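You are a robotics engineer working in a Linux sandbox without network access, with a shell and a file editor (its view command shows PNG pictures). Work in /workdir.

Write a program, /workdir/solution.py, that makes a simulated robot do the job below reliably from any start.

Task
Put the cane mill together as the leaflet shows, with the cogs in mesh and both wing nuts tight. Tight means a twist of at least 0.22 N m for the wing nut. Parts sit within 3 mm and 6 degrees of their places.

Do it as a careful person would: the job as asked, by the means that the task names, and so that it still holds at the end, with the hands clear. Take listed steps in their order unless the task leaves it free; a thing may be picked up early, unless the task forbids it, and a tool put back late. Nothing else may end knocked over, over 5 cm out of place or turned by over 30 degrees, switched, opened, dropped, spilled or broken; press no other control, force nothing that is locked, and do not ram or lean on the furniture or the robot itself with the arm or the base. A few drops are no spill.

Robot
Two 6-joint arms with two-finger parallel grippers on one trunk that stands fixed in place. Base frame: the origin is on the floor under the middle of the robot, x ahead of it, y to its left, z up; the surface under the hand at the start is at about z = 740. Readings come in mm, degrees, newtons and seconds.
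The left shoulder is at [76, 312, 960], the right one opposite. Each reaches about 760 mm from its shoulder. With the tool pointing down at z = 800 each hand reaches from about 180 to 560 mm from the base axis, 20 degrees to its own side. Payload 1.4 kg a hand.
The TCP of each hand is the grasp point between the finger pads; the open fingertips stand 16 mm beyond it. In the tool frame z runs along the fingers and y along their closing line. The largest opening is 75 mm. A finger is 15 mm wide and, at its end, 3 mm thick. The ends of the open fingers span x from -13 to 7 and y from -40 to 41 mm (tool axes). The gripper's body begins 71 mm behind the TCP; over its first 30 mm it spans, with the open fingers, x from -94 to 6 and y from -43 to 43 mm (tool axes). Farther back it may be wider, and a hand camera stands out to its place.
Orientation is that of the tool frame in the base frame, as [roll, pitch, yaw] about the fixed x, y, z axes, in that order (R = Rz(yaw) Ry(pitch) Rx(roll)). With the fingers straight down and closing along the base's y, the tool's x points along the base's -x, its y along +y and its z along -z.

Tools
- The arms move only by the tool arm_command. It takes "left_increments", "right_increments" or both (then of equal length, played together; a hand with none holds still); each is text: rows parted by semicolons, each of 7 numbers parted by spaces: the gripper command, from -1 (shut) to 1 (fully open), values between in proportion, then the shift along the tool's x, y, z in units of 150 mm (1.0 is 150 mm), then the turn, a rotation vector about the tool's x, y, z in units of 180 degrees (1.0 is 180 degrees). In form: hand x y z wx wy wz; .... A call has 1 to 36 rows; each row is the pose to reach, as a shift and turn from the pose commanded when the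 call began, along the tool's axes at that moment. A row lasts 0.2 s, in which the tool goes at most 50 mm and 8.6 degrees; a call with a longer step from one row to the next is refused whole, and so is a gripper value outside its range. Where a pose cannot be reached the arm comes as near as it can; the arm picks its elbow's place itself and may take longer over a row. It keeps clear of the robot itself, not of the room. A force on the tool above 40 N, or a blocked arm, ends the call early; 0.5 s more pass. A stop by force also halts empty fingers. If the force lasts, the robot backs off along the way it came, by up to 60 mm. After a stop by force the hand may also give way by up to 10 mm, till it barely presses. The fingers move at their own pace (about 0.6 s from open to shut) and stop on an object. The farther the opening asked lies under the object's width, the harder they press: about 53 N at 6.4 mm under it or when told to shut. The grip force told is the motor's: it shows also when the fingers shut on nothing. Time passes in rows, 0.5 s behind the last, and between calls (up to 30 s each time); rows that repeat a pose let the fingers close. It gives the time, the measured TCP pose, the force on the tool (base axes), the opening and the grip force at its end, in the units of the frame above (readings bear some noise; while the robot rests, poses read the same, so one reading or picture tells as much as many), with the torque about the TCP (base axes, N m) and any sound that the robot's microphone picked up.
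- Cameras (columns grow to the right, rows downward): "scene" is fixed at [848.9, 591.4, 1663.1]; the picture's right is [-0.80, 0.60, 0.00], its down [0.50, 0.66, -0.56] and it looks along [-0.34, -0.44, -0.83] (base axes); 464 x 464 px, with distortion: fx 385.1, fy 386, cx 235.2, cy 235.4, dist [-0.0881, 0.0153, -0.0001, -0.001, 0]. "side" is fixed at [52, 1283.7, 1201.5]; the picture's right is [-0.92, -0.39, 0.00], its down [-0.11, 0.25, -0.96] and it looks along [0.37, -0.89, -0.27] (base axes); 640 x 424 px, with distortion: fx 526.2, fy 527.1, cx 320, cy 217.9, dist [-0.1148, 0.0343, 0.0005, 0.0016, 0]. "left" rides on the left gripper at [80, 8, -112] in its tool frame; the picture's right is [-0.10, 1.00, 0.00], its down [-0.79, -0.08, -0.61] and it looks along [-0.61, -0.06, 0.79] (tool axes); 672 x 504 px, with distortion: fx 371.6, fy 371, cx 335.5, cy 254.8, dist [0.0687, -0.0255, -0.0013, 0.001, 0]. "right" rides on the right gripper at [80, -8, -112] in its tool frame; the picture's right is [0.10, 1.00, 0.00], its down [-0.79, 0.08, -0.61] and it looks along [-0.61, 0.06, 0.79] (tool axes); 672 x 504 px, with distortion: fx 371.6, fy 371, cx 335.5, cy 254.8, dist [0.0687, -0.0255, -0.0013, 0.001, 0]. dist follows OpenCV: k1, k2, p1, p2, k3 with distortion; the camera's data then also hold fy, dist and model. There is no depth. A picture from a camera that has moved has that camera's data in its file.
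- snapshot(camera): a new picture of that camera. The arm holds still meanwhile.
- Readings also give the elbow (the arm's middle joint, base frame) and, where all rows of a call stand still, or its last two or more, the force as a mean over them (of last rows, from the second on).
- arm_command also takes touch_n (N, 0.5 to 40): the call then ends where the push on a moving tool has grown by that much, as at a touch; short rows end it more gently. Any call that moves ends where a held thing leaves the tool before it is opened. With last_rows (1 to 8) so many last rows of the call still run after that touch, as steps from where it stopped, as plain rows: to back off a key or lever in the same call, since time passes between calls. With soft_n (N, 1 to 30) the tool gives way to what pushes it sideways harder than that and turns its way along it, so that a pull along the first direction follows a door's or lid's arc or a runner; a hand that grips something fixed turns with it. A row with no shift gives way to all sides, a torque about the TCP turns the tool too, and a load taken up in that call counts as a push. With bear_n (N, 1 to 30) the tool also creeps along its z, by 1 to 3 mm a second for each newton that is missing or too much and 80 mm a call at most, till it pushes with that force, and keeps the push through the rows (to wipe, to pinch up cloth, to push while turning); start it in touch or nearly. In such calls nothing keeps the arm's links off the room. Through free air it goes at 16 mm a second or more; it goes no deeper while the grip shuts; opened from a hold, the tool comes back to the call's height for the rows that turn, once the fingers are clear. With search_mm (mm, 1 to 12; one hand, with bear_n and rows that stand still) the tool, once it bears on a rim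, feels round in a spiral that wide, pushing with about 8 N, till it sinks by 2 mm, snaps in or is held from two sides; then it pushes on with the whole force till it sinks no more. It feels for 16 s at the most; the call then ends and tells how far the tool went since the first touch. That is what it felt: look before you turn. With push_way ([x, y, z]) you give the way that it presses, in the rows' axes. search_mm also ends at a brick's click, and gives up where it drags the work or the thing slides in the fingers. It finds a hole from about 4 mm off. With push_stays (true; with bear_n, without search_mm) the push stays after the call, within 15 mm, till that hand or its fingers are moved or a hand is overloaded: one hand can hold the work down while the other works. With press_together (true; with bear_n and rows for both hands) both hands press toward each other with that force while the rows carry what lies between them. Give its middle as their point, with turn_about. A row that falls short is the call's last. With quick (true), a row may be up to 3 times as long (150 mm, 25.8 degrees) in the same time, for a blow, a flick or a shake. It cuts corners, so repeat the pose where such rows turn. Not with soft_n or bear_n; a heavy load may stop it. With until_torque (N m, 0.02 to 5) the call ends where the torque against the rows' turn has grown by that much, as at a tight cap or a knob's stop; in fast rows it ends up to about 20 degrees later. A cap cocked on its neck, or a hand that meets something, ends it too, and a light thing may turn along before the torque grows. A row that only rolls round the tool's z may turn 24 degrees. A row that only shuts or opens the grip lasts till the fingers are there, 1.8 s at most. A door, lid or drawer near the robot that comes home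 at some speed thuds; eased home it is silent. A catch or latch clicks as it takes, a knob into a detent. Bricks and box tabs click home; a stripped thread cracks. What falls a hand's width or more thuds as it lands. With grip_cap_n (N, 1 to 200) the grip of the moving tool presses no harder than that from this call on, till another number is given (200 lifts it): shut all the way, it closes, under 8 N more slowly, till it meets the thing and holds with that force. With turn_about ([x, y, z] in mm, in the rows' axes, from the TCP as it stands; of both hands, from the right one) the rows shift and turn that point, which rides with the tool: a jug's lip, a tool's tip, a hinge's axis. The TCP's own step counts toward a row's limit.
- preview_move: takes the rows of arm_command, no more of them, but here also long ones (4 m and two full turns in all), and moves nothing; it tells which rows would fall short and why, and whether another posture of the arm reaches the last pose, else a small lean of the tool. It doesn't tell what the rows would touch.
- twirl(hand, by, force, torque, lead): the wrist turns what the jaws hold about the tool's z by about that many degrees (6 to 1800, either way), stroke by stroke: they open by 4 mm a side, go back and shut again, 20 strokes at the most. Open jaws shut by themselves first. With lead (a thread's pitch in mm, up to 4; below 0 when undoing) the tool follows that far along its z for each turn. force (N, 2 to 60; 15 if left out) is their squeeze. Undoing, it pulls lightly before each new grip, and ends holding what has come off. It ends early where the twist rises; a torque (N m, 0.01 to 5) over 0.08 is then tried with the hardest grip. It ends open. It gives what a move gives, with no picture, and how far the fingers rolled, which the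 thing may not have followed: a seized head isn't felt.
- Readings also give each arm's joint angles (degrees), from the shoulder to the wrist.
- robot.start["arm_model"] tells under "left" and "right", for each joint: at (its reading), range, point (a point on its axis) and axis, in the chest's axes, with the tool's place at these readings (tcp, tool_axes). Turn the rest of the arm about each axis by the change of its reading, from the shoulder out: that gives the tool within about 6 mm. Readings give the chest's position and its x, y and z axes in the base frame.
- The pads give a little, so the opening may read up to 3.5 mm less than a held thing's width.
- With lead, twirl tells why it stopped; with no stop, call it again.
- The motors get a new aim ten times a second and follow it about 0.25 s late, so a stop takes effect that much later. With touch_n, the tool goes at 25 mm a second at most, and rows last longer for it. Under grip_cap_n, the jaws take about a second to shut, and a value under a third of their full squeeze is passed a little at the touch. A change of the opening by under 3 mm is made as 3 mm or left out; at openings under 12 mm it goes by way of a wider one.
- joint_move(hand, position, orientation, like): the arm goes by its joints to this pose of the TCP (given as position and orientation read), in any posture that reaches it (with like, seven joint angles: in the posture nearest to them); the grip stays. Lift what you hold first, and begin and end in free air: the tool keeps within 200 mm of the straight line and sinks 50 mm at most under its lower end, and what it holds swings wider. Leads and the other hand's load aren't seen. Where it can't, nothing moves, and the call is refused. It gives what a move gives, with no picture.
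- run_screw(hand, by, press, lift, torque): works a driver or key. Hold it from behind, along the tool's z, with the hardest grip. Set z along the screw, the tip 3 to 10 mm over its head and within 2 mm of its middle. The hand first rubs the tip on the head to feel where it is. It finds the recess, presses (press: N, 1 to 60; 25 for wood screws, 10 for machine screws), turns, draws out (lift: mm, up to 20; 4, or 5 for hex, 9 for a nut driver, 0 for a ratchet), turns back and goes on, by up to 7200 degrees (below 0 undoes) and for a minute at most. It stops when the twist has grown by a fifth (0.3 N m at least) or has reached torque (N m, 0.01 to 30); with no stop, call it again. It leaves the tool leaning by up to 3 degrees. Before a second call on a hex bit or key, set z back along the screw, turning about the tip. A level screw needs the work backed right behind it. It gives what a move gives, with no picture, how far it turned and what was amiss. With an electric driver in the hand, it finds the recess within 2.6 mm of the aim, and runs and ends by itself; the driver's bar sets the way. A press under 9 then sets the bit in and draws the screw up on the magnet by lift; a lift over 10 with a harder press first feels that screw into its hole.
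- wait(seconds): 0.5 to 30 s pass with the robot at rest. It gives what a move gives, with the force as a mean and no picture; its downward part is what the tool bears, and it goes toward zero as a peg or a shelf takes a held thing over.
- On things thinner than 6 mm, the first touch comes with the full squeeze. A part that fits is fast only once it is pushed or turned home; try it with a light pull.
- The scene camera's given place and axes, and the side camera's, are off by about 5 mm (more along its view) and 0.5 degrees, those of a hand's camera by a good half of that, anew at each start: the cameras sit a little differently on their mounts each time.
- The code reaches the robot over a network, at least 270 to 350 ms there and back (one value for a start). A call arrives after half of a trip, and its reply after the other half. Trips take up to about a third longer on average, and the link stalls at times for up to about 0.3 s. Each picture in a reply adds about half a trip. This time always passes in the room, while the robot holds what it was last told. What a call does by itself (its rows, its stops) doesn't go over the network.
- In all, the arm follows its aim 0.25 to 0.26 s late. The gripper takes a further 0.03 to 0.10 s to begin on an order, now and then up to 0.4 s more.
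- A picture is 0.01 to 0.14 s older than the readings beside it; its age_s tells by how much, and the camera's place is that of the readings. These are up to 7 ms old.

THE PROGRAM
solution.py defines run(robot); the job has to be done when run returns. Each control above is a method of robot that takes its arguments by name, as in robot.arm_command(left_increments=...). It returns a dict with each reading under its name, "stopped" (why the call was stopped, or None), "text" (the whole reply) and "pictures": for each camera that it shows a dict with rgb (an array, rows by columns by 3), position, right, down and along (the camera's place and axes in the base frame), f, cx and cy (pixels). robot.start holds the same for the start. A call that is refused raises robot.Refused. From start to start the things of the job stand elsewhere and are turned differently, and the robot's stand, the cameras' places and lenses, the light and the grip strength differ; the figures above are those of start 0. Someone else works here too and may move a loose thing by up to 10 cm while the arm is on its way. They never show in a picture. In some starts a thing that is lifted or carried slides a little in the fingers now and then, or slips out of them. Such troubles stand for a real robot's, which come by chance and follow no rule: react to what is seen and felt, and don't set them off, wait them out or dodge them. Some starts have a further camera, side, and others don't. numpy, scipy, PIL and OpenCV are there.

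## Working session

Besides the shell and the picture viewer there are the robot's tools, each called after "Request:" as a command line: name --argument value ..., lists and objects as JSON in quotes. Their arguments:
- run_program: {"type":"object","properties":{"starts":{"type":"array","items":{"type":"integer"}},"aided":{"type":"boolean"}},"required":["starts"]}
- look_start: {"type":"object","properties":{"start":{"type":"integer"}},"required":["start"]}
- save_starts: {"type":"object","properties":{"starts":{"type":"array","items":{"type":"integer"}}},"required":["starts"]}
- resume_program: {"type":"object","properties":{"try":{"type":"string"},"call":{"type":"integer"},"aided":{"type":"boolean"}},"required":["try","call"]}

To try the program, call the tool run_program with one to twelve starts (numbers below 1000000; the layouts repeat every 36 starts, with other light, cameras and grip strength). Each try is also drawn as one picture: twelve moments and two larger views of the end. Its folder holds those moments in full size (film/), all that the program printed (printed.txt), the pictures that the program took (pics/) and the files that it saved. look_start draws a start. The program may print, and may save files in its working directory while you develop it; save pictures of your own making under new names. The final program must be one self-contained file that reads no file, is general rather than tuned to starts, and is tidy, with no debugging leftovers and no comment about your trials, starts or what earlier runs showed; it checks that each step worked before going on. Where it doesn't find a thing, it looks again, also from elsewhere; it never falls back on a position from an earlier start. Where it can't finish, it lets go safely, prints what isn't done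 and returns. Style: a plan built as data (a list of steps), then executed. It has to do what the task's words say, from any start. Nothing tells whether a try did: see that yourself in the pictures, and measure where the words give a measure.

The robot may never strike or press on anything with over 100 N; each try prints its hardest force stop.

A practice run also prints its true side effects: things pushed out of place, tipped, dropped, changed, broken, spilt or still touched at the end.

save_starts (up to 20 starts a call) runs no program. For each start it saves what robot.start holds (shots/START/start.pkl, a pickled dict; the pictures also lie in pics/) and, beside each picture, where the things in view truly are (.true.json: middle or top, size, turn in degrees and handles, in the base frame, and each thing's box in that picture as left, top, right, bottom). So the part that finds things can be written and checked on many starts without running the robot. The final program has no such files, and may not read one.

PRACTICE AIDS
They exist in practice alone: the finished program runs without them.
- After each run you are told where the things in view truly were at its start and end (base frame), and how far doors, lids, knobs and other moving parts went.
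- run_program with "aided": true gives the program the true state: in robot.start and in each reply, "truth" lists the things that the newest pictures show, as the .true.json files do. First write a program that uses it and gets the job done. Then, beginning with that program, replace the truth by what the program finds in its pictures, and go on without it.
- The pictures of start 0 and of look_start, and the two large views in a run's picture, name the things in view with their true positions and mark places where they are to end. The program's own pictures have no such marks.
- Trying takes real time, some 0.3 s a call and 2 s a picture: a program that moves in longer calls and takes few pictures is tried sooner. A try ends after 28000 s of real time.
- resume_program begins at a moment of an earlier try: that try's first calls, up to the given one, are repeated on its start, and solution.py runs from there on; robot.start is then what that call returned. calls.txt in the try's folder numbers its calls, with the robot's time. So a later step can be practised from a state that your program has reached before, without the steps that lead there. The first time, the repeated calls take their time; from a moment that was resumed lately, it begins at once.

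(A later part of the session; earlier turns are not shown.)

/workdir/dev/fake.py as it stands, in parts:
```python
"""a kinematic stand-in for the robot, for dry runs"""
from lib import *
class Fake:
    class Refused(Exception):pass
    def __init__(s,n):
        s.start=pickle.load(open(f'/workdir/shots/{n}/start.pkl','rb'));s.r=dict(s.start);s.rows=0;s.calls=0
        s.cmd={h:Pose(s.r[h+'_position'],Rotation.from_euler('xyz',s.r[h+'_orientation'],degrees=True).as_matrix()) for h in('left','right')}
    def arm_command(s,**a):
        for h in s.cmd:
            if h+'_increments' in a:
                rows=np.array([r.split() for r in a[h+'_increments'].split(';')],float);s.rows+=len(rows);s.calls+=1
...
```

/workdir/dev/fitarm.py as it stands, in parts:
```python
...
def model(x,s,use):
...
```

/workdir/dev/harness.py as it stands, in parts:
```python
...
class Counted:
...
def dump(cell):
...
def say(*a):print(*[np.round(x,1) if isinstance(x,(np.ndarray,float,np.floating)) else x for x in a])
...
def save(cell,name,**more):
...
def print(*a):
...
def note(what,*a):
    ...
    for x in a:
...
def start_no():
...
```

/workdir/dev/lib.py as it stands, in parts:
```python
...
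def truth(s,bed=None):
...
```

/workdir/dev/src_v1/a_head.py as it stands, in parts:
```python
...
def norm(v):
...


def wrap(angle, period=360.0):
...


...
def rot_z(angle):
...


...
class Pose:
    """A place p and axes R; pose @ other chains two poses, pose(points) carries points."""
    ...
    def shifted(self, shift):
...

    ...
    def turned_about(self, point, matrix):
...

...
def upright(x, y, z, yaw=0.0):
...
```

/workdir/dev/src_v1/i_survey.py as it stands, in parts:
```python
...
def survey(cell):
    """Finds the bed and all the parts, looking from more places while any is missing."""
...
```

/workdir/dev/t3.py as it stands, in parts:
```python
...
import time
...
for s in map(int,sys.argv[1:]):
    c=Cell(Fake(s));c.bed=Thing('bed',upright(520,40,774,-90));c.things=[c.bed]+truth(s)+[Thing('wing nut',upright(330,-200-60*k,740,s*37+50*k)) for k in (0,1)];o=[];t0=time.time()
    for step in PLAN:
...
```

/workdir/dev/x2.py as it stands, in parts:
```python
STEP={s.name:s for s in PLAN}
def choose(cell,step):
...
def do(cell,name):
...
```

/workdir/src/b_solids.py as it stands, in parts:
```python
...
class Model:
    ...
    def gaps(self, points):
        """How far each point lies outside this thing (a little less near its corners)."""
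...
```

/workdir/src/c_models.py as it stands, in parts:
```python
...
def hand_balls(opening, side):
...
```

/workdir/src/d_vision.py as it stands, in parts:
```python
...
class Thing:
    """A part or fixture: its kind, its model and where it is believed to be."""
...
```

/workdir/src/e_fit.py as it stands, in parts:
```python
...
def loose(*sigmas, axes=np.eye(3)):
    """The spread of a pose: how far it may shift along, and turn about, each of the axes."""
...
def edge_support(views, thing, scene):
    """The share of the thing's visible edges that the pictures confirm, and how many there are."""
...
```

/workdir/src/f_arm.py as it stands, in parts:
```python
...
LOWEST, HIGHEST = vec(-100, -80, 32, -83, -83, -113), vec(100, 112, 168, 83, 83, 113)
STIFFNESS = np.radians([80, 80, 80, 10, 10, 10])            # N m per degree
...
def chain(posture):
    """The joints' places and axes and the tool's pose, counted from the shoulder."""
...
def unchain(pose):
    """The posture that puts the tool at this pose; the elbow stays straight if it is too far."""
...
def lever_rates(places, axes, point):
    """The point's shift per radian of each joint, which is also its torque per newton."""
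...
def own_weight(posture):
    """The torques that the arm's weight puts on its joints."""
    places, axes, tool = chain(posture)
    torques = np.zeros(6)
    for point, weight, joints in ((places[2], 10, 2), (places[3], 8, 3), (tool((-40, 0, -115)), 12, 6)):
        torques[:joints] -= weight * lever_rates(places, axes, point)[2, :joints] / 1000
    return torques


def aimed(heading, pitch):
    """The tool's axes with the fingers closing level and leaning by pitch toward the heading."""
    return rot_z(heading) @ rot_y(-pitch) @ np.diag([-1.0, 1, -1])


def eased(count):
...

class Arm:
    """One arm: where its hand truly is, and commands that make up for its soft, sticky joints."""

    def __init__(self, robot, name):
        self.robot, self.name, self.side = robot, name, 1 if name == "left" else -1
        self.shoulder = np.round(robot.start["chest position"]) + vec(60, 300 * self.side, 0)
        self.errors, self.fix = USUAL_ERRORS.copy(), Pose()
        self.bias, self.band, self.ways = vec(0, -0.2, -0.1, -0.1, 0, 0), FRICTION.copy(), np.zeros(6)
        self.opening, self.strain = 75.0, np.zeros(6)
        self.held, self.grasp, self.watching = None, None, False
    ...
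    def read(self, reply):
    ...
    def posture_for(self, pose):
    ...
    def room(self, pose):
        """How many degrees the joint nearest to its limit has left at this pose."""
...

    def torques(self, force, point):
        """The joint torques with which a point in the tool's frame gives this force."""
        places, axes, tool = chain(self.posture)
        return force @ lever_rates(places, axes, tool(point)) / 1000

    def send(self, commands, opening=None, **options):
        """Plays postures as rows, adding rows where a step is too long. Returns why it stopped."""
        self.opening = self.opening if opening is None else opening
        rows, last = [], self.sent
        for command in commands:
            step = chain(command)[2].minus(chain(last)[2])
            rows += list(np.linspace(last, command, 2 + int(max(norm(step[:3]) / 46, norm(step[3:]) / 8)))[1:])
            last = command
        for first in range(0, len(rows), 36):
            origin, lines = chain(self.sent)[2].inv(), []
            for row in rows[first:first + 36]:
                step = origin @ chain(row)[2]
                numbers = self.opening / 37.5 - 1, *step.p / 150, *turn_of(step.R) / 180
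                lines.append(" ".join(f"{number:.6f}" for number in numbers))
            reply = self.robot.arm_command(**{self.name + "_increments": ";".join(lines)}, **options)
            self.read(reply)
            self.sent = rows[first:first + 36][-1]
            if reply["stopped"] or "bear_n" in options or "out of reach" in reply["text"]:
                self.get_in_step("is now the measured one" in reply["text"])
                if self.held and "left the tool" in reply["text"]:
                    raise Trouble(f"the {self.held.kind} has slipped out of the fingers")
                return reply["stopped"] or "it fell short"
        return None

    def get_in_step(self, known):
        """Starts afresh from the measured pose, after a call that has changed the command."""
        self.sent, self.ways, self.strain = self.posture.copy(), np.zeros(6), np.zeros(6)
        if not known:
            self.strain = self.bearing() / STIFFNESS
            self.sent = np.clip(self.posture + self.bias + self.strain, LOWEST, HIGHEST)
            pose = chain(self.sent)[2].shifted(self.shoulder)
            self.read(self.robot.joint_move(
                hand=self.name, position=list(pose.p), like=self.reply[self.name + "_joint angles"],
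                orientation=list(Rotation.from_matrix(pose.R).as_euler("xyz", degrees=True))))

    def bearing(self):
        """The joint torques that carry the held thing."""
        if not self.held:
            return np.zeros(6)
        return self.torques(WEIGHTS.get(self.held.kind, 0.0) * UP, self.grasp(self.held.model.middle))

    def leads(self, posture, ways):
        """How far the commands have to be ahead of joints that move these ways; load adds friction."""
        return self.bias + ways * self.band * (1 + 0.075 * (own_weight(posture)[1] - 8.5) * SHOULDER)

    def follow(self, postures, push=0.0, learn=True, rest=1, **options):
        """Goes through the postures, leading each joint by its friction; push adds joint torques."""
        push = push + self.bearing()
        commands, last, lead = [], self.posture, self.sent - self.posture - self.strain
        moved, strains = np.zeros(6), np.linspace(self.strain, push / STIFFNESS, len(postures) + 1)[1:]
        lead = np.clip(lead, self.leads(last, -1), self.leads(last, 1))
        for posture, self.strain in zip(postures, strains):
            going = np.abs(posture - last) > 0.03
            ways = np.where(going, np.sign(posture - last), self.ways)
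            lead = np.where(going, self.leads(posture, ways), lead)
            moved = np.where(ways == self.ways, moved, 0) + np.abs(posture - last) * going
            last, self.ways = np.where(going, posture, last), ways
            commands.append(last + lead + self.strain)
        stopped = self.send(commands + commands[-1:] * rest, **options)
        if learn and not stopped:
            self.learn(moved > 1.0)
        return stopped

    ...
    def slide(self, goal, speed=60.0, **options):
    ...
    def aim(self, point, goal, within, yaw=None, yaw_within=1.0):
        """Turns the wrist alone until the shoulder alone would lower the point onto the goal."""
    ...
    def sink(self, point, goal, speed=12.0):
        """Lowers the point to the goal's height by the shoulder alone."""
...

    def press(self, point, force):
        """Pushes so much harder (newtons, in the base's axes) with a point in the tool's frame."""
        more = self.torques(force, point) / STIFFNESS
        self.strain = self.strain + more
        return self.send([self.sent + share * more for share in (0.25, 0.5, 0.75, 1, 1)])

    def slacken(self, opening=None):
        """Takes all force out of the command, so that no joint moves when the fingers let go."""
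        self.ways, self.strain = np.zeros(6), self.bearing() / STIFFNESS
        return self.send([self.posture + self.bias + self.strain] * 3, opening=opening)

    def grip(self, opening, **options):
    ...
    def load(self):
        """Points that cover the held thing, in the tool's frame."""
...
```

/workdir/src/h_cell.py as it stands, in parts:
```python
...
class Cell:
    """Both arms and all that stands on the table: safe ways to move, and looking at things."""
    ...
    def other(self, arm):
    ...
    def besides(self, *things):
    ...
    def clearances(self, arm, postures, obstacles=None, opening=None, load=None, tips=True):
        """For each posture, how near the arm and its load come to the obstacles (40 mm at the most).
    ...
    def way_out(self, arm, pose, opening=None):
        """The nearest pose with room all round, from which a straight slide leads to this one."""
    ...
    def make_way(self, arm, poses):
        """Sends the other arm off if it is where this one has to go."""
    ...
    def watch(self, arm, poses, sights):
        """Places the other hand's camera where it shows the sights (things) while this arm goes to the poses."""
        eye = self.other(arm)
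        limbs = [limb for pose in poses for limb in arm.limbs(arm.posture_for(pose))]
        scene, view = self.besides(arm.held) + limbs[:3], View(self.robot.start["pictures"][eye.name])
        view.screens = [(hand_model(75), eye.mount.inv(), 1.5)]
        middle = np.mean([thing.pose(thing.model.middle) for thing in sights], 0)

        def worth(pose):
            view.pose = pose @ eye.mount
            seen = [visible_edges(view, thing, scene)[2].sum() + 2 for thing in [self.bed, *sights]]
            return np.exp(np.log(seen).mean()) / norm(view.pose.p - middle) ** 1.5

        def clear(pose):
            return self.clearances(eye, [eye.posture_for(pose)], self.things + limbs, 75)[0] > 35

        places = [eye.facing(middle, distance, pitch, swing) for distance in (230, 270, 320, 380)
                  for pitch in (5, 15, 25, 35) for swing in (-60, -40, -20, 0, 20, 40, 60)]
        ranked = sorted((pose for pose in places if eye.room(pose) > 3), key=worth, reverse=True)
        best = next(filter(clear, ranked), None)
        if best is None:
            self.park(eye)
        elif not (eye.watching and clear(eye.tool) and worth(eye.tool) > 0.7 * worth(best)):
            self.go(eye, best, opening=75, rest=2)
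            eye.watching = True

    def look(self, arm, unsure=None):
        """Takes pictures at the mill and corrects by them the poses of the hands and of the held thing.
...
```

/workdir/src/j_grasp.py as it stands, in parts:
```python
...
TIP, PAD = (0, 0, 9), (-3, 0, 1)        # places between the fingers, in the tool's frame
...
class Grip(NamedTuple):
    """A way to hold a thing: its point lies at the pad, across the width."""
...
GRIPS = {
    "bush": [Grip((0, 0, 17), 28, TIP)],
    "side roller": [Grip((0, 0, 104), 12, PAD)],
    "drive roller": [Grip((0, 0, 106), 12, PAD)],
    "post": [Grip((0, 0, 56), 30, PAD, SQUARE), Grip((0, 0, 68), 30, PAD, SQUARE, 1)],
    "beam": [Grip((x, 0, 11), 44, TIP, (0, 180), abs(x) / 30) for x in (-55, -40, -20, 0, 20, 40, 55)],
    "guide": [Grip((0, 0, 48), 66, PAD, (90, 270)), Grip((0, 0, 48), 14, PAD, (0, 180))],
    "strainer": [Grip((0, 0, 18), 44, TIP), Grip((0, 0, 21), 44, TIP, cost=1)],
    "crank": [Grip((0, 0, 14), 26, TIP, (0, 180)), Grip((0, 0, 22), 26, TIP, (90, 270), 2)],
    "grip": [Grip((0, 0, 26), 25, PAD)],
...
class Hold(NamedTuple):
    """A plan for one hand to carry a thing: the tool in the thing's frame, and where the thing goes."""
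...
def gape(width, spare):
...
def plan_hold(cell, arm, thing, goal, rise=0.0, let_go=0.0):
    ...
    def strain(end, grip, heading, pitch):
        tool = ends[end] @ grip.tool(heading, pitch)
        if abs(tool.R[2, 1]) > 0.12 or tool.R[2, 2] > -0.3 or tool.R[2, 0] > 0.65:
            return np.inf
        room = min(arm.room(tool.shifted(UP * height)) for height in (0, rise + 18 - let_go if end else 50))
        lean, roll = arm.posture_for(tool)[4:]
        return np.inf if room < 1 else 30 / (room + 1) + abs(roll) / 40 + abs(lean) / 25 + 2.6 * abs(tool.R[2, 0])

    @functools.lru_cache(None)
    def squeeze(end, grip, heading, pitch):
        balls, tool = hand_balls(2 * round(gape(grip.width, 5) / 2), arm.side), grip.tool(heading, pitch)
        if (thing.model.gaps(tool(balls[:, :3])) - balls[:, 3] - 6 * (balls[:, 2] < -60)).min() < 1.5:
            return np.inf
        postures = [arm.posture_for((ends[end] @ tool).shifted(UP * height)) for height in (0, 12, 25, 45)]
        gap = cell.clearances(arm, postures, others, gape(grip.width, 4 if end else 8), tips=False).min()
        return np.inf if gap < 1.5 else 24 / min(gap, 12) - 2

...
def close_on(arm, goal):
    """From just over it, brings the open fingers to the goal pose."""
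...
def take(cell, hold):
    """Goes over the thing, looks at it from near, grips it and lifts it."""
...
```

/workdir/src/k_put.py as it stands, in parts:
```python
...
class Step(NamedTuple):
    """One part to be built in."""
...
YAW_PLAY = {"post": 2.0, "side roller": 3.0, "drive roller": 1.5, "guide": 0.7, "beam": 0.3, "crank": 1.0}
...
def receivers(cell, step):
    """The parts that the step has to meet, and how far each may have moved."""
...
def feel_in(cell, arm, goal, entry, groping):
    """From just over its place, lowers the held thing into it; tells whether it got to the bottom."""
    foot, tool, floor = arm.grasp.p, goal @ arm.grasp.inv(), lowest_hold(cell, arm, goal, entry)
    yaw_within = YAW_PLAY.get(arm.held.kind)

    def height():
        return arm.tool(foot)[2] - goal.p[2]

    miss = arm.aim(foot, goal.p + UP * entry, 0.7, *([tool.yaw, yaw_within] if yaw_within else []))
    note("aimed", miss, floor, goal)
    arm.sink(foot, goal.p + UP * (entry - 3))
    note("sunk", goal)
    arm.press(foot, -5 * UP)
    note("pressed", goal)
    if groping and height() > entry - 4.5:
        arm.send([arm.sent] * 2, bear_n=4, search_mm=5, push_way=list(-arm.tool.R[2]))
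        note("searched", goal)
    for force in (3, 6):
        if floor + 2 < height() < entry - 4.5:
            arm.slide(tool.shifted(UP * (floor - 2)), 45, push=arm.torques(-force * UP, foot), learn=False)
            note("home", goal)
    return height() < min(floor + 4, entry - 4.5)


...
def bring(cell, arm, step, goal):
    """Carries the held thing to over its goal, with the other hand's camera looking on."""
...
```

```bash
cd /workdir/dev; sed -i 's|+ 2.6 \* abs(tool.R\[2, 0\])|+ 1.7 * abs(np.tan(np.arcsin(tool.R[2, 0])))|' ../src/j_grasp.py; sed -i 's|1.7 \* abs(np.tan(np.arcsin(tool.R\[2, 0\])))|2.2 * abs(tool.R[2, 0] / tool.R[2, 2])|' ../src/j_grasp.py; grep -n "2.2 \*" ../src/j_grasp.py; cat > t4.py <<'E'
from fake import *
exec(open('x2.py').read())
c=Cell(Fake(4));c.bed=Thing('bed',upright(520,40,774,-90));c.things=[c.bed]+truth(4)
def build(upto):
    for step in PLAN[:upto]:
        if step.name in c.built or not c.loose(step.kind):continue
        t=c.loose(step.kind)[0];t.seat=t.pose=c.bed.pose@step.place;c.built[step.name]=t
def table(kind,step,arm,grip,hd,place,pitches,rise):
    t=c.loose(kind)[0];o=[]
    for p in pitches:
        tool=grip.tool(hd,p);W=place@tool;room=min(arm.room(W.shifted(UP*h)) for h in(0,rise))
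        balls=hand_balls(2*round(gape(grip.width,5)/2),arm.side);own=(t.model.gaps(tool(balls[:,:3]))-balls[:,3]-6*(balls[:,2]<-60)).min()
        gap=c.clearances(arm,[arm.posture_for(W)],c.besides(t),gape(grip.width,4),tips=False)[0]
        o.append('p%d r%.0f o%.0f g%.0f'%(p,room,own,gap))
    print(kind,arm.name,grip.point,hd,' | '.join(o))
L,R=c.arms.values()
build(10);st=STEP['beam']
for x in (0,40,55,70,85):
    g=Grip((x,0,11),44,TIP);table('beam',st,R,g,180,c.bed.pose@st.place,(25,30,35,40,45,50,55),74);table('beam',st,R,g,0,c.bed.pose@st.place,(-20,-25,-30,-35,-40),74)
b=c.loose('beam')[0];print(b.pose.p,b.pose.yaw)
for x in (-55,-70,-85):table('beam',st,R,Grip((x,0,11),44,TIP),0,b.pose,(25,30,35,40,45,50,55),50)
build(16);st=STEP['crank'];b=c.loose('crank')[0];print(b.pose.p,b.pose.yaw)
for g,hds in ((Grip((0,0,22),26,TIP),(90,270)),(Grip((0,0,14),26,TIP),(0,180)),(Grip((40,0,9),16,TIP),(0,180)),(Grip((70,0,9),16,TIP),(0,180))):
    for hd in hds:
        for arm,pl in ((R,b.pose),(R,c.bed.pose@st.place),(L,c.bed.pose@st.place)):table('crank',st,arm,g,hd,pl,(-35,-25,20,30,40,50),34)
E
python3 t4.py
```

```text
60:        return np.inf if room < 1 else 30 / (room + 1) + abs(roll) / 40 + abs(lean) / 25 + 2.2 * abs(tool.R[2, 0] / tool.R[2, 2])
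beam right (0, 0, 11) 180 p25 r-19 o5 g3 | p30 r-19 o5 g9 | p35 r-19 o5 g10 | p40 r-19 o5 g10 | p45 r-5 o-4 g10 | p50 r10 o-5 g7 | p55 r20 o-4 g5
beam right (0, 0, 11) 0 p-20 r-19 o5 g10 | p-25 r-12 o5 g10 | p-30 r-5 o5 g5 | p-35 r-5 o-1 g-1 | p-40 r-6 o-11 g-3
beam right (40, 0, 11) 180 p25 r-19 o5 g9 | p30 r-19 o5 g10 | p35 r-19 o5 g10 | p40 r-3 o5 g10 | p45 r10 o5 g11 | p50 r19 o5 g10 | p55 r26 o5 g10
beam right (40, 0, 11) 0 p-20 r-6 o5 g10 | p-25 r-1 o5 g10 | p-30 r-1 o5 g10 | p-35 r-0 o5 g10 | p-40 r-1 o2 g10
beam right (55, 0, 11) 180 p25 r-19 o5 g10 | p30 r-19 o5 g10 | p35 r-19 o5 g10 | p40 r3 o5 g10 | p45 r13 o5 g11 | p50 r21 o5 g10 | p55 r28 o5 g10
beam right (55, 0, 11) 0 p-20 r-0 o5 g10 | p-25 r1 o5 g10 | p-30 r1 o5 g10 | p-35 r2 o5 g10 | p-40 r2 o5 g10
beam right (70, 0, 11) 180 p25 r-19 o5 g11 | p30 r-19 o5 g11 | p35 r-7 o5 g11 | p40 r7 o5 g11 | p45 r16 o5 g11 | p50 r23 o5 g11 | p55 r29 o5 g11
beam right (70, 0, 11) 0 p-20 r2 o5 g11 | p-25 r2 o5 g11 | p-30 r3 o5 g11 | p-35 r4 o5 g11 | p-40 r4 o5 g10
beam right (85, 0, 11) 180 p25 r-19 o5 g11 | p30 r-19 o5 g11 | p35 r0 o5 g11 | p40 r10 o5 g10 | p45 r18 o5 g10 | p50 r24 o5 g10 | p55 r30 o5 g10
beam right (85, 0, 11) 0 p-20 r3 o5 g11 | p-25 r4 o5 g11 | p-30 r5 o5 g11 | p-35 r6 o5 g10 | p-40 r6 o5 g10
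[ 531. -147.  740.] 3.0000000000000004
beam right (-55, 0, 11) 0 p25 r63 o5 g8 | p30 r57 o5 g6 | p35 r52 o5 g6 | p40 r46 o5 g6 | p45 r41 o5 g4 | p50 r37 o5 g4 | p55 r33 o5 g-7
beam right (-70, 0, 11) 0 p25 r59 o5 g9 | p30 r53 o5 g6 | p35 r48 o5 g7 | p40 r42 o5 g6 | p45 r38 o5 g7 | p50 r33 o5 g7 | p55 r30 o5 g-7
beam right (-85, 0, 11) 0 p25 r55 o5 g9 | p30 r49 o5 g8 | p35 r44 o5 g8 | p40 r39 o5 g8 | p45 r34 o5 g8 | p50 r30 o5 g7 | p55 r26 o5 g-7
[ 492.51 -218.    740.  ] 1.0
crank right (0, 0, 22) 90 p-35 r7 o1 g-40 | p-25 r15 o2 g-20 | p20 r31 o2 g20 | p30 r27 o1 g19 | p40 r22 o1 g19 | p50 r17 o1 g18
crank right (0, 0, 22) 90 p-35 r-39 o1 g23 | p-25 r-32 o2 g24 | p20 r-19 o2 g10 | p30 r-19 o1 g9 | p40 r9 o1 g13 | p50 r33 o1 g13
crank left (0, 0, 22) 90 p-35 r-41 o1 g15 | p-25 r-34 o2 g10 | p20 r-19 o2 g13 | p30 r17 o1 g13 | p40 r38 o1 g13 | p50 r54 o1 g13
crank right (0, 0, 22) 270 p-35 r32 o1 g14 | p-25 r29 o2 g19 | p20 r10 o2 g-5 | p30 r5 o1 g2 | p40 r-2 o1 g2 | p50 r-10 o1 g-16
crank right (0, 0, 22) 270 p-35 r-26 o1 g13 | p-25 r-25 o2 g13 | p20 r-33 o2 g39 | p30 r-39 o1 g35 | p40 r-47 o1 g10 | p50 r-54 o1 g-3
crank left (0, 0, 22) 270 p-35 r-34 o1 g13 | p-25 r-33 o2 g13 | p20 r-40 o2 g26 | p30 r-43 o1 g26 | p40 r-49 o1 g22 | p50 r-57 o1 g-4
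crank right (0, 0, 14) 0 p-35 r-29 o-9 g15 | p-25 r-22 o-1 g11 | p20 r58 o5 g12 | p30 r56 o5 g11 | p40 r45 o5 g11 | p50 r35 o5 g10
crank right (0, 0, 14) 0 p-35 r-5 o-9 g11 | p-25 r-19 o-1 g11 | p20 r-28 o5 g23 | p30 r-34 o5 g34 | p40 r-41 o5 g32 | p50 r-49 o5 g40
crank left (0, 0, 14) 0 p-35 r-33 o-9 g23 | p-25 r-28 o-1 g23 | p20 r-19 o5 g3 | p30 r-19 o5 g11 | p40 r8 o5 g11 | p50 r23 o5 g11
crank right (0, 0, 14) 180 p-35 r-55 o5 g11 | p-25 r-55 o5 g11 | p20 r-58 o5 g12 | p30 r-59 o5 g11 | p40 r-61 o-1 g10 | p50 r-62 o-3 g11
crank right (0, 0, 14) 180 p-35 r-34 o5 g40 | p-25 r-28 o5 g35 | p20 r-19 o5 g8 | p30 r-19 o5 g-3 | p40 r-19 o-1 g11 | p50 r9 o-3 g11
crank left (0, 0, 14) 180 p-35 r5 o5 g11 | p-25 r4 o5 g11 | p20 r-28 o5 g9 | p30 r-33 o5 g15 | p40 r-40 o-1 g25 | p50 r-47 o-3 g31
crank right (40, 0, 9) 0 p-35 r-28 o-1 g12 | p-25 r-21 o4 g7 | p20 r51 o5 g7 | p30 r67 o5 g6 | p40 r56 o4 g6 | p50 r46 o1 g5
crank right (40, 0, 9) 0 p-35 r-0 o-1 g20 | p-25 r-1 o4 g21 | p20 r-28 o5 g16 | p30 r-34 o5 g27 | p40 r-40 o4 g35 | p50 r-48 o1 g38
crank left (40, 0, 9) 0 p-35 r-33 o-1 g32 | p-25 r-28 o4 g31 | p20 r-19 o5 g7 | p30 r-19 o5 g14 | p40 r-2 o4 g12 | p50 r19 o1 g10
crank right (40, 0, 9) 180 p-35 r-57 o-0 g6 | p-25 r-56 o-0 g6 | p20 r-59 o5 g7 | p30 r-60 o5 g5 | p40 r-61 o5 g5 | p50 r-62 o5 g7
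crank right (40, 0, 9) 180 p-35 r-33 o-0 g36 | p-25 r-28 o-0 g31 | p20 r-19 o5 g12 | p30 r-19 o5 g19 | p40 r-2 o5 g21 | p50 r19 o5 g21
crank left (40, 0, 9) 180 p-35 r-0 o-0 g8 | p-25 r-1 o-0 g8 | p20 r-28 o5 g16 | p30 r-34 o5 g27 | p40 r-40 o5 g34 | p50 r-48 o5 g37
crank right (70, 0, 9) 0 p-35 r-29 o5 g13 | p-25 r-21 o5 g7 | p20 r39 o5 g7 | p30 r57 o5 g6 | p40 r64 o5 g6 | p50 r54 o5 g5
crank right (70, 0, 9) 0 p-35 r4 o5 g16 | p-25 r2 o5 g19 | p20 r-28 o5 g10 | p30 r-33 o5 g20 | p40 r-40 o5 g28 | p50 r-47 o5 g35
crank left (70, 0, 9) 0 p-35 r-34 o5 g40 | p-25 r-28 o5 g34 | p20 r-19 o5 g7 | p30 r-19 o5 g15 | p40 r-19 o5 g21 | p50 r14 o5 g13
crank right (70, 0, 9) 180 p-35 r-58 o-0 g6 | p-25 r-57 o1 g6 | p20 r-59 o5 g6 | p30 r-60 o5 g4 | p40 r-61 o5 g5 | p50 r-63 o5 g8
crank right (70, 0, 9) 180 p-35 r-33 o-0 g25 | p-25 r-28 o1 g25 | p20 r-19 o5 g16 | p30 r-19 o5 g21 | p40 r8 o5 g21 | p50 r23 o5 g21
crank left (70, 0, 9) 180 p-35 r-4 o-0 g8 | p-25 r-4 o1 g10 | p20 r-28 o5 g24 | p30 r-34 o5 g32 | p40 r-41 o5 g33 | p50 r-48 o5 g40
```

```bash
cd /workdir; cat > dev/ed.py <<'E'
import os;os.chdir('/workdir')
def sub(f,a,b,n=1):
    s=open(f).read();assert s.count(a)>=1,(f,a);open(f,'w').write(s.replace(a,b,n))
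def between(f,a,b,new):
    s=open(f).read();i=s.index(a);j=s.index(b,i) if b else len(s);open(f,'w').write(s[:i]+new+s[j:])
E
cd dev; python3 - <<'E'
from ed import *
f='src/f_arm.py'
between(f,'    def torques(','    def send(','''    def give(self, posture, push):
        """How many degrees the joints give under the held thing's weight and a push."""
        places, axes, tool = chain(posture)
        torques = push.force @ lever_rates(places, axes, tool(push.point)) / 1000 + push.twist * axes[:, 2]
        if self.held:
            middle = tool(self.grasp(self.held.model.middle))
            torques += WEIGHTS.get(self.held.kind, 0.0) * lever_rates(places, axes, middle)[2] / 1000
        return torques / STIFFNESS

''')
between(f,'    def bearing(','    def leads(','')
sub(f,'self.strain = self.bearing() / STIFFNESS','self.strain = self.give(self.posture, Push())')
sub(f,'self.ways, self.strain = np.zeros(6), self.bearing() / STIFFNESS','self.ways, self.strain = np.zeros(6), self.give(self.posture, Push())')
sub(f,'''    def follow(self, postures, push=0.0, learn=True, rest=1, **options):
        """Goes through the postures, leading each joint by its friction; push adds joint torques."""
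        push = push + self.bearing()
        commands, last, lead = [], self.posture, self.sent - self.posture - self.strain
        moved, strains = np.zeros(6), np.linspace(self.strain, push / STIFFNESS, len(postures) + 1)[1:]
        lead = np.clip(lead, self.leads(last, -1), self.leads(last, 1))
        for posture, self.strain in zip(postures, strains):
''','''    def follow(self, postures, push=Push(), learn=True, rest=1, **options):
        """Goes through the postures, leading each joint by its friction and by the push."""
        commands, last, moved = [], self.posture, np.zeros(6)
        lead = np.clip(self.sent - last - self.strain, self.leads(last, -1), self.leads(last, 1))
        fading = self.strain - self.give(last, push)
        for count, posture in enumerate(postures):
            self.strain = self.give(posture, push) + fading * max(0.0, 1 - (count + 1) / min(len(postures), 5))
''')
between(f,'    def press(','    def slacken(','''    def press(self, push):
        """Builds up this push where the hand stands."""
        more = self.give(self.posture, push) - self.strain
        self.strain = self.strain + more
        return self.send([self.sent + share * more for share in (0.25, 0.5, 0.75, 1, 1)])

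''')
sub(f,'''class Arm:
''','''class Push(NamedTuple):
    """A force (N, base axes) at a point in the tool's frame, and a twist (N m) about the vertical."""
    force: np.ndarray = np.zeros(3)
    point: np.ndarray = np.zeros(3)
    twist: float = 0.0


class Arm:
''')
f='src/k_put.py'
sub(f,'arm.press(foot, -5 * UP)','arm.press(Push(-5 * UP, under))')
sub(f,'push=arm.torques(-force * UP, foot)','push=Push(-force * UP, under)')
sub(f,'''    yaw_within = YAW_PLAY.get(arm.held.kind)
''','''    yaw_within, under = YAW_PLAY.get(arm.held.kind), arm.grasp(arm.grasp.inv().p * (0.6, 0, 0) * (arm.held.kind == "beam"))
''')
f='src/j_grasp.py'
sub(f,'for x in (-55, -40, -20, 0, 20, 40, 55)]','for x in (-85, -70, -55, -40, 0, 40, 55, 70, 85)]')
sub(f,'Grip((0, 0, 22), 26, TIP, (90, 270), 2)]','Grip((0, 0, 22.5), 26, TIP, (90, 270), 2),\n              Grip((60, 0, 9), 16, TIP, (0, 180), 3)]')
sub(f,'(balls[:, 2] < -60)).min() < 1.5:','(balls[:, 2] < -60)).min() < 1:')
sub(f,'''        tool = ends[end] @ grip.tool(heading, pitch)
        if abs(tool.R[2, 1]) > 0.12 or tool.R[2, 2] > -0.3 or tool.R[2, 0] > 0.65:
            return np.inf
        room = min(arm.room(tool.shifted(UP * height)) for height in (0, rise + 18 - let_go if end else 50))
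        lean, roll = arm.posture_for(tool)[4:]
''','''        tool = ends[end] @ grip.tool(heading, pitch)
        if abs(tool.R[2, 1]) > 0.12 or tool.R[2, 2] > -0.3 or tool.R[2, 0] > 0.65:
            return np.inf
        *_, lean, roll = unchain(tool.shifted(-arm.shoulder))
        if abs(roll) > HIGHEST[5] + 5:
            return np.inf
        room = min(arm.room(tool.shifted(UP * height)) for height in (0, rise + 18 - let_go if end else 50))
''')
sub('src/f_arm.py','def aimed(','@functools.lru_cache(4000)\ndef aimed(')
sub('src/f_arm.py','''    for point, weight, joints in ((places[2], 10, 2), (places[3], 8, 3), (tool((-40, 0, -115)), 12, 6)):
        torques[:joints] -= weight * lever_rates(places, axes, point)[2, :joints] / 1000
    return torques''','''    for point, weight, joints in ((places[2], 10, 2), (places[3], 8, 3), (tool((-40, 0, -115)), 12, 6)):
        levers = point - places[:joints]
        torques[:joints] -= weight * (axes[:joints, 0] * levers[:, 1] - axes[:joints, 1] * levers[:, 0]) / 1000
    return torques''')
E
cat >> x2.py <<'E'
def nut_test(cell):
    arm=cell.arms['right'];grip=GRIPS['wing nut'][0];B=cell.bed.pose;step=Step('nut','wing nut',upright(112,0,108),6)
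    C=[(arm.room(t.pose@grip.tool(h,30))-100*(cell.clearances(arm,[arm.posture_for(t.pose@grip.tool(h,30))],cell.besides(t),32,tips=False)[0]<3),h,t) for t in cell.loose('wing nut') for h in(0,180)]
    _,h,nut=max(C,key=lambda c:c[0]);goal=Pose(B(step.place.p),rot_z(85-h));hold=Hold(0,arm,nut,grip,grip.tool(h,30),goal)
    take(cell,hold);note('took',arm.width);bring(cell,arm,step,goal)
    for k in range(3):
        arm.slide(goal.shifted(UP*16)@arm.grasp.inv(),30,rest=2,learn=False);cell.look(arm);foot=arm.grasp.p;note('looked',goal)
        m=arm.aim(foot,goal.p+UP*6,.7);note('aimed',m,goal);arm.sink(foot,goal.p+UP*3);note('sunk',goal);arm.press(Push(-4*UP,foot));note('pressed',goal)
        cell.look(arm);note('looked',goal)
        if norm((arm.tool(foot)-goal.p)[:2])<2:break
    save(cell,'nut_on',goal=goal)
    def orbit(a,push=Push(),speed=40,dz=0):
        T=arm.tool;n=3+int(abs(a)/speed*5);arm.follow([arm.posture_for(T.turned_about(goal.p,rot_z(a*s)).shifted(UP*dz*s)) for s in eased(n)],push=push,learn=False)
    def see(w):
        nut.pose=Pose(nut.pose.p,nut.pose.R);V=cell.look(arm,{nut:loose(1,1,3,3,3,10)});say('  ',cell.robot.n,w,B.inv()(nut.pose.p),'yaw',nut.pose.yaw,'tilt',nut.pose.tilt,[round(edge_support([v],nut,cell.things)[0],2) for v in V])
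    for k in range(4):
        for a in(-50,-50):orbit(a,Push(-4*UP,foot));note('turned',goal,np.array(arm.reply['right_moment'])*100)
        nut.pose=arm.tool@arm.grasp;arm.held=None;arm.slacken(32);arm.slide(arm.tool.shifted(UP*30),40,rest=2,learn=False);see('free');save(cell,f'nut_{k}',goal=goal)
        if nut.pose.tilt>15:break
        hd=wrap(nut.pose.yaw-30,180)+30;T=Pose(nut.pose.p,rot_z(hd))@grip.tool(0,30)
        if k==3:break
        orbit(wrap(hd-(arm.tool.yaw+180)),speed=60);arm.slide(T.shifted(UP*12),40,rest=2,learn=False);see('over');T=Pose(nut.pose.p,rot_z(wrap(nut.pose.yaw-hd,180)+hd))@grip.tool(0,30);close_on(arm,T)
        arm.grip(0);arm.held=nut;arm.grasp=arm.tool.inv()@nut.pose;foot=arm.grasp.p;note('regripped',arm.width,goal)
        for a in ([-80] if hd>50 else []):orbit(a+50,Push(-2*UP,foot))
E
cat > ../solution.py <<'E'
exec(open('/workdir/dev/lib.py').read());exec(open('/workdir/dev/harness.py').read());exec(open('/workdir/dev/x2.py').read())
def run(robot):
    cell=Cell(Counted(robot));s=start_no()
    try:
        survey(cell);save(cell,'survey')
        if s in (13,33):nut_test(cell)
        else:
            for step in PLAN[:3] if s==4 else [PLAN[4],PLAN[10]] if s==30 else PLAN[1:2]+PLAN[6:6]+PLAN[9:10]:do(cell,step.name)
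    except Trouble as t:say('TROUBLE',t,cell.robot.n)
    finally:dump(cell)
E
python3 t3.py 4 13; cat > t5.py <<'E'
from fake import *
import time
exec(open('x2.py').read())
c=Cell(Fake(4));c.bed=Thing('bed',upright(520,40,774,-90));c.things=[c.bed]+truth(4);L,R=c.arms.values()
for a in (L,R):c.go(a,Pose((370,400*a.side,970),aimed(0,5)))
for step in PLAN:
    t0=time.time();h=choose(c,step) if step.kind!='wing nut' else None
    if not h:continue
    arm,t=h.arm,h.thing;t1=time.time()
    c.make_way(arm,[t.pose@h.tool]);P=(t.pose@h.tool).shifted(UP*60);W=c.way_out(arm,P,gape(h.grip.width,14));c.go(arm,W,opening=gape(h.grip.width,14));arm.slide(t.pose@h.tool,opening=h.grip.width)
    arm.held,arm.grasp=t,h.tool.inv();arm.slide(arm.tool.shifted(UP*48));rise=max(step.rise,step.entry);ends=[h.goal.shifted(UP*x)@h.tool for x in(rise+22,0)]
    c.make_way(arm,ends);S=c.way_out(arm,ends[0]);t2=time.time();c.go(arm,S);e=c.other(arm);p0=e.tool.p;t3=time.time()
    c.watch(arm,ends,[Thing(t.kind,h.goal.shifted(UP*(step.entry+10))),*receivers(c,step)]);t4=time.time()
    print(step.name,W.p-P.p,S.p-ends[0].p,'gap',c.clearances(arm,[arm.posture],load=arm.load()),'eye',e.watching,norm(e.tool.p-p0)>1,c.bed.pose.inv()((e.tool@e.mount).p).round(),'t',np.diff([t0,t1,t2,t3,t4]).round(1))
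    arm.slide(ends[1]);arm.held=None;t.pose=t.seat=h.goal;c.built[step.name]=t;arm.slide(arm.tool.shifted(UP*45),opening=gape(h.grip.width,8))
E
python3 t5.py
```

```text
4 22 str0 p30 6>40 c5 | bus0 p15 13>-20 c4 | bus0 p20 9>-30 c5 | bus0 p25 16>-20 c6 | pos0 p50 -5>-0 c11 | pos0 p30 64>-0 c7 | sid0 p40 -5>-35 c5 | dri0 p25 -15>-30 c4 | sid0 p40 5>-25 c6 | gui0 p45 23>-0 c13 | bea8 p40 3>90 c15 | win NONE | win0 p-15 18>-90 c12 | bus0 p30 18>-30 c7 | bus0 p30 6>-30 c6 | bus0 p20 11>-20 c5 | cra1 p45 91>-0 c15 | gri0 p30 -14>30 c5
13 24 str0 p25 -9>40 c5 | bus0 p15 18>-20 c4 | bus0 p20 1>-30 c5 | bus0 p25 -0>-20 c6 | pos0 p50 -9>-0 c12 | pos0 p25 -3>-0 c6 | sid0 p40 -12>-35 c6 | dri0 p25 -42>-20 c6 | sid0 p20 -2>-25 c4 | gui0 p40 -19>-0 c11 | bea8 p40 -5>90 c15 | win NONE | win0 p-15 -9>-90 c12 | bus0 p30 15>-30 c7 | bus0 p30 5>-30 c7 | bus0 p35 9>-20 c7 | cra1 p40 96>-0 c19 | gri0 p40 -9>30 c6
strainer [0. 0. 0.] [0. 0. 0.] gap [17.4] eye True True [-315.  -52.  224.] t [1.7 0.1 0.7 0.4]
left lower bush [0. 0. 0.] [-18.   0.  12.] gap [17.88] eye True True [ 186. -122.  223.] t [3.2 0.8 1.1 0.2]
middle lower bush [0. 0. 0.] [0. 0. 0.] gap [20.61] eye True True [ 231. -141.  220.] t [3.1 0.6 1.4 0.3]
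right lower bush [0. 0. 0.] [18.  0. 12.] gap [19.02] eye True True [ 272. -160.  227.] t [3.6 0.5 0.7 0.3]
right post [0. 0. 0.] [0. 0. 0.] gap [21.95] eye False False [ 448. -238.  301.] t [0.3 0.6 0.3 0.1]
left post [0. 0. 0.] [0. 0. 0.] gap [18.] eye False False [ 448. -238.  301.] t [0.1 0.2 0.2 0. ]
right roller [0. 0. 0.] [0. 0. 0.] gap [12.2] eye True True [ 272. -160.  243.] t [1.2 0.3 0.4 0.5]
drive roller [ 0.  0. 15.] [ 0. 18. 12.] gap [14.66] eye True False [ 272. -160.  243.] t [0.7 0.2 0.9 0.3]
left roller [0. 0. 0.] [56.  0. 15.] gap [23.65] eye True False [ 272. -160.  243.] t [0.5 0.6 0.1 0.2]
guide [0. 0. 0.] [-18.   0.  12.] gap [18.81] eye True True [-243. -223.  292.] t [0.1 0.3 6.  0.4]
beam [0. 0. 0.] [0. 0. 0.] gap [10.2] eye True False [-243. -223.  292.] t [0.3 0.7 0.6 0.1]
right upper bush [0. 0. 0.] [0. 0. 0.] gap [13.79] eye True True [ 257. -151.  301.] t [3.4 0.4 1.1 0.4]
middle upper bush [0. 0. 0.] [0. 0. 0.] gap [15.1] eye True False [ 257. -151.  301.] t [1.8 0.5 0.2 0.2]
left upper bush [0. 0. 0.] [0. 0. 0.] gap [16.88] eye True False [ 257. -151.  301.] t [1.1 0.3 0.6 0.2]
crank [0. 0. 0.] [0. 0. 0.] gap [22.7] eye False False [-368. -244.  302.] t [0.1 0.3 0.5 0.2]
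grip [0. 0. 0.] [0. 0. 0.] gap [19.56] eye True True [-143. -137.  373.] t [0.8 0.3 0.2 0.2]
```

```bash
cd /workdir/dev; sed -i 's/for pitch in (5, 15, 25, 35) for swing in (-60/for pitch in range(5, 60, 10) for swing in (-60/' ../src/h_cell.py; sed -i "s/\[PLAN\[4\],PLAN\[10\]\] if s==30 else PLAN\[1:2\]+PLAN\[6:6\]+PLAN\[9:10\]/[PLAN[4],PLAN[5],PLAN[10]] if s in(30,2) else [PLAN[3],PLAN[6],PLAN[9]]/" ../solution.py; python3 t5.py | grep -i "post\|crank\|beam"
```

```text
right post [0. 0. 0.] [0. 0. 0.] gap [21.77] eye True True [343.  -6. 234.] t [0.3 0.5 0.3 0.3]
left post [0. 0. 0.] [0. 0. 0.] gap [17.94] eye True False [343.  -6. 234.] t [0.1 0.2 0.3 0.2]
beam [0. 0. 0.] [0. 0. 0.] gap [10.07] eye True False [-203. -357.  166.] t [0.3 0.8 0.5 0.3]
crank [0. 0. 0.] [0. 0. 0.] gap [23.03] eye True True [-233. -192.  218.] t [0.1 0.3 0.5 0.6]
```

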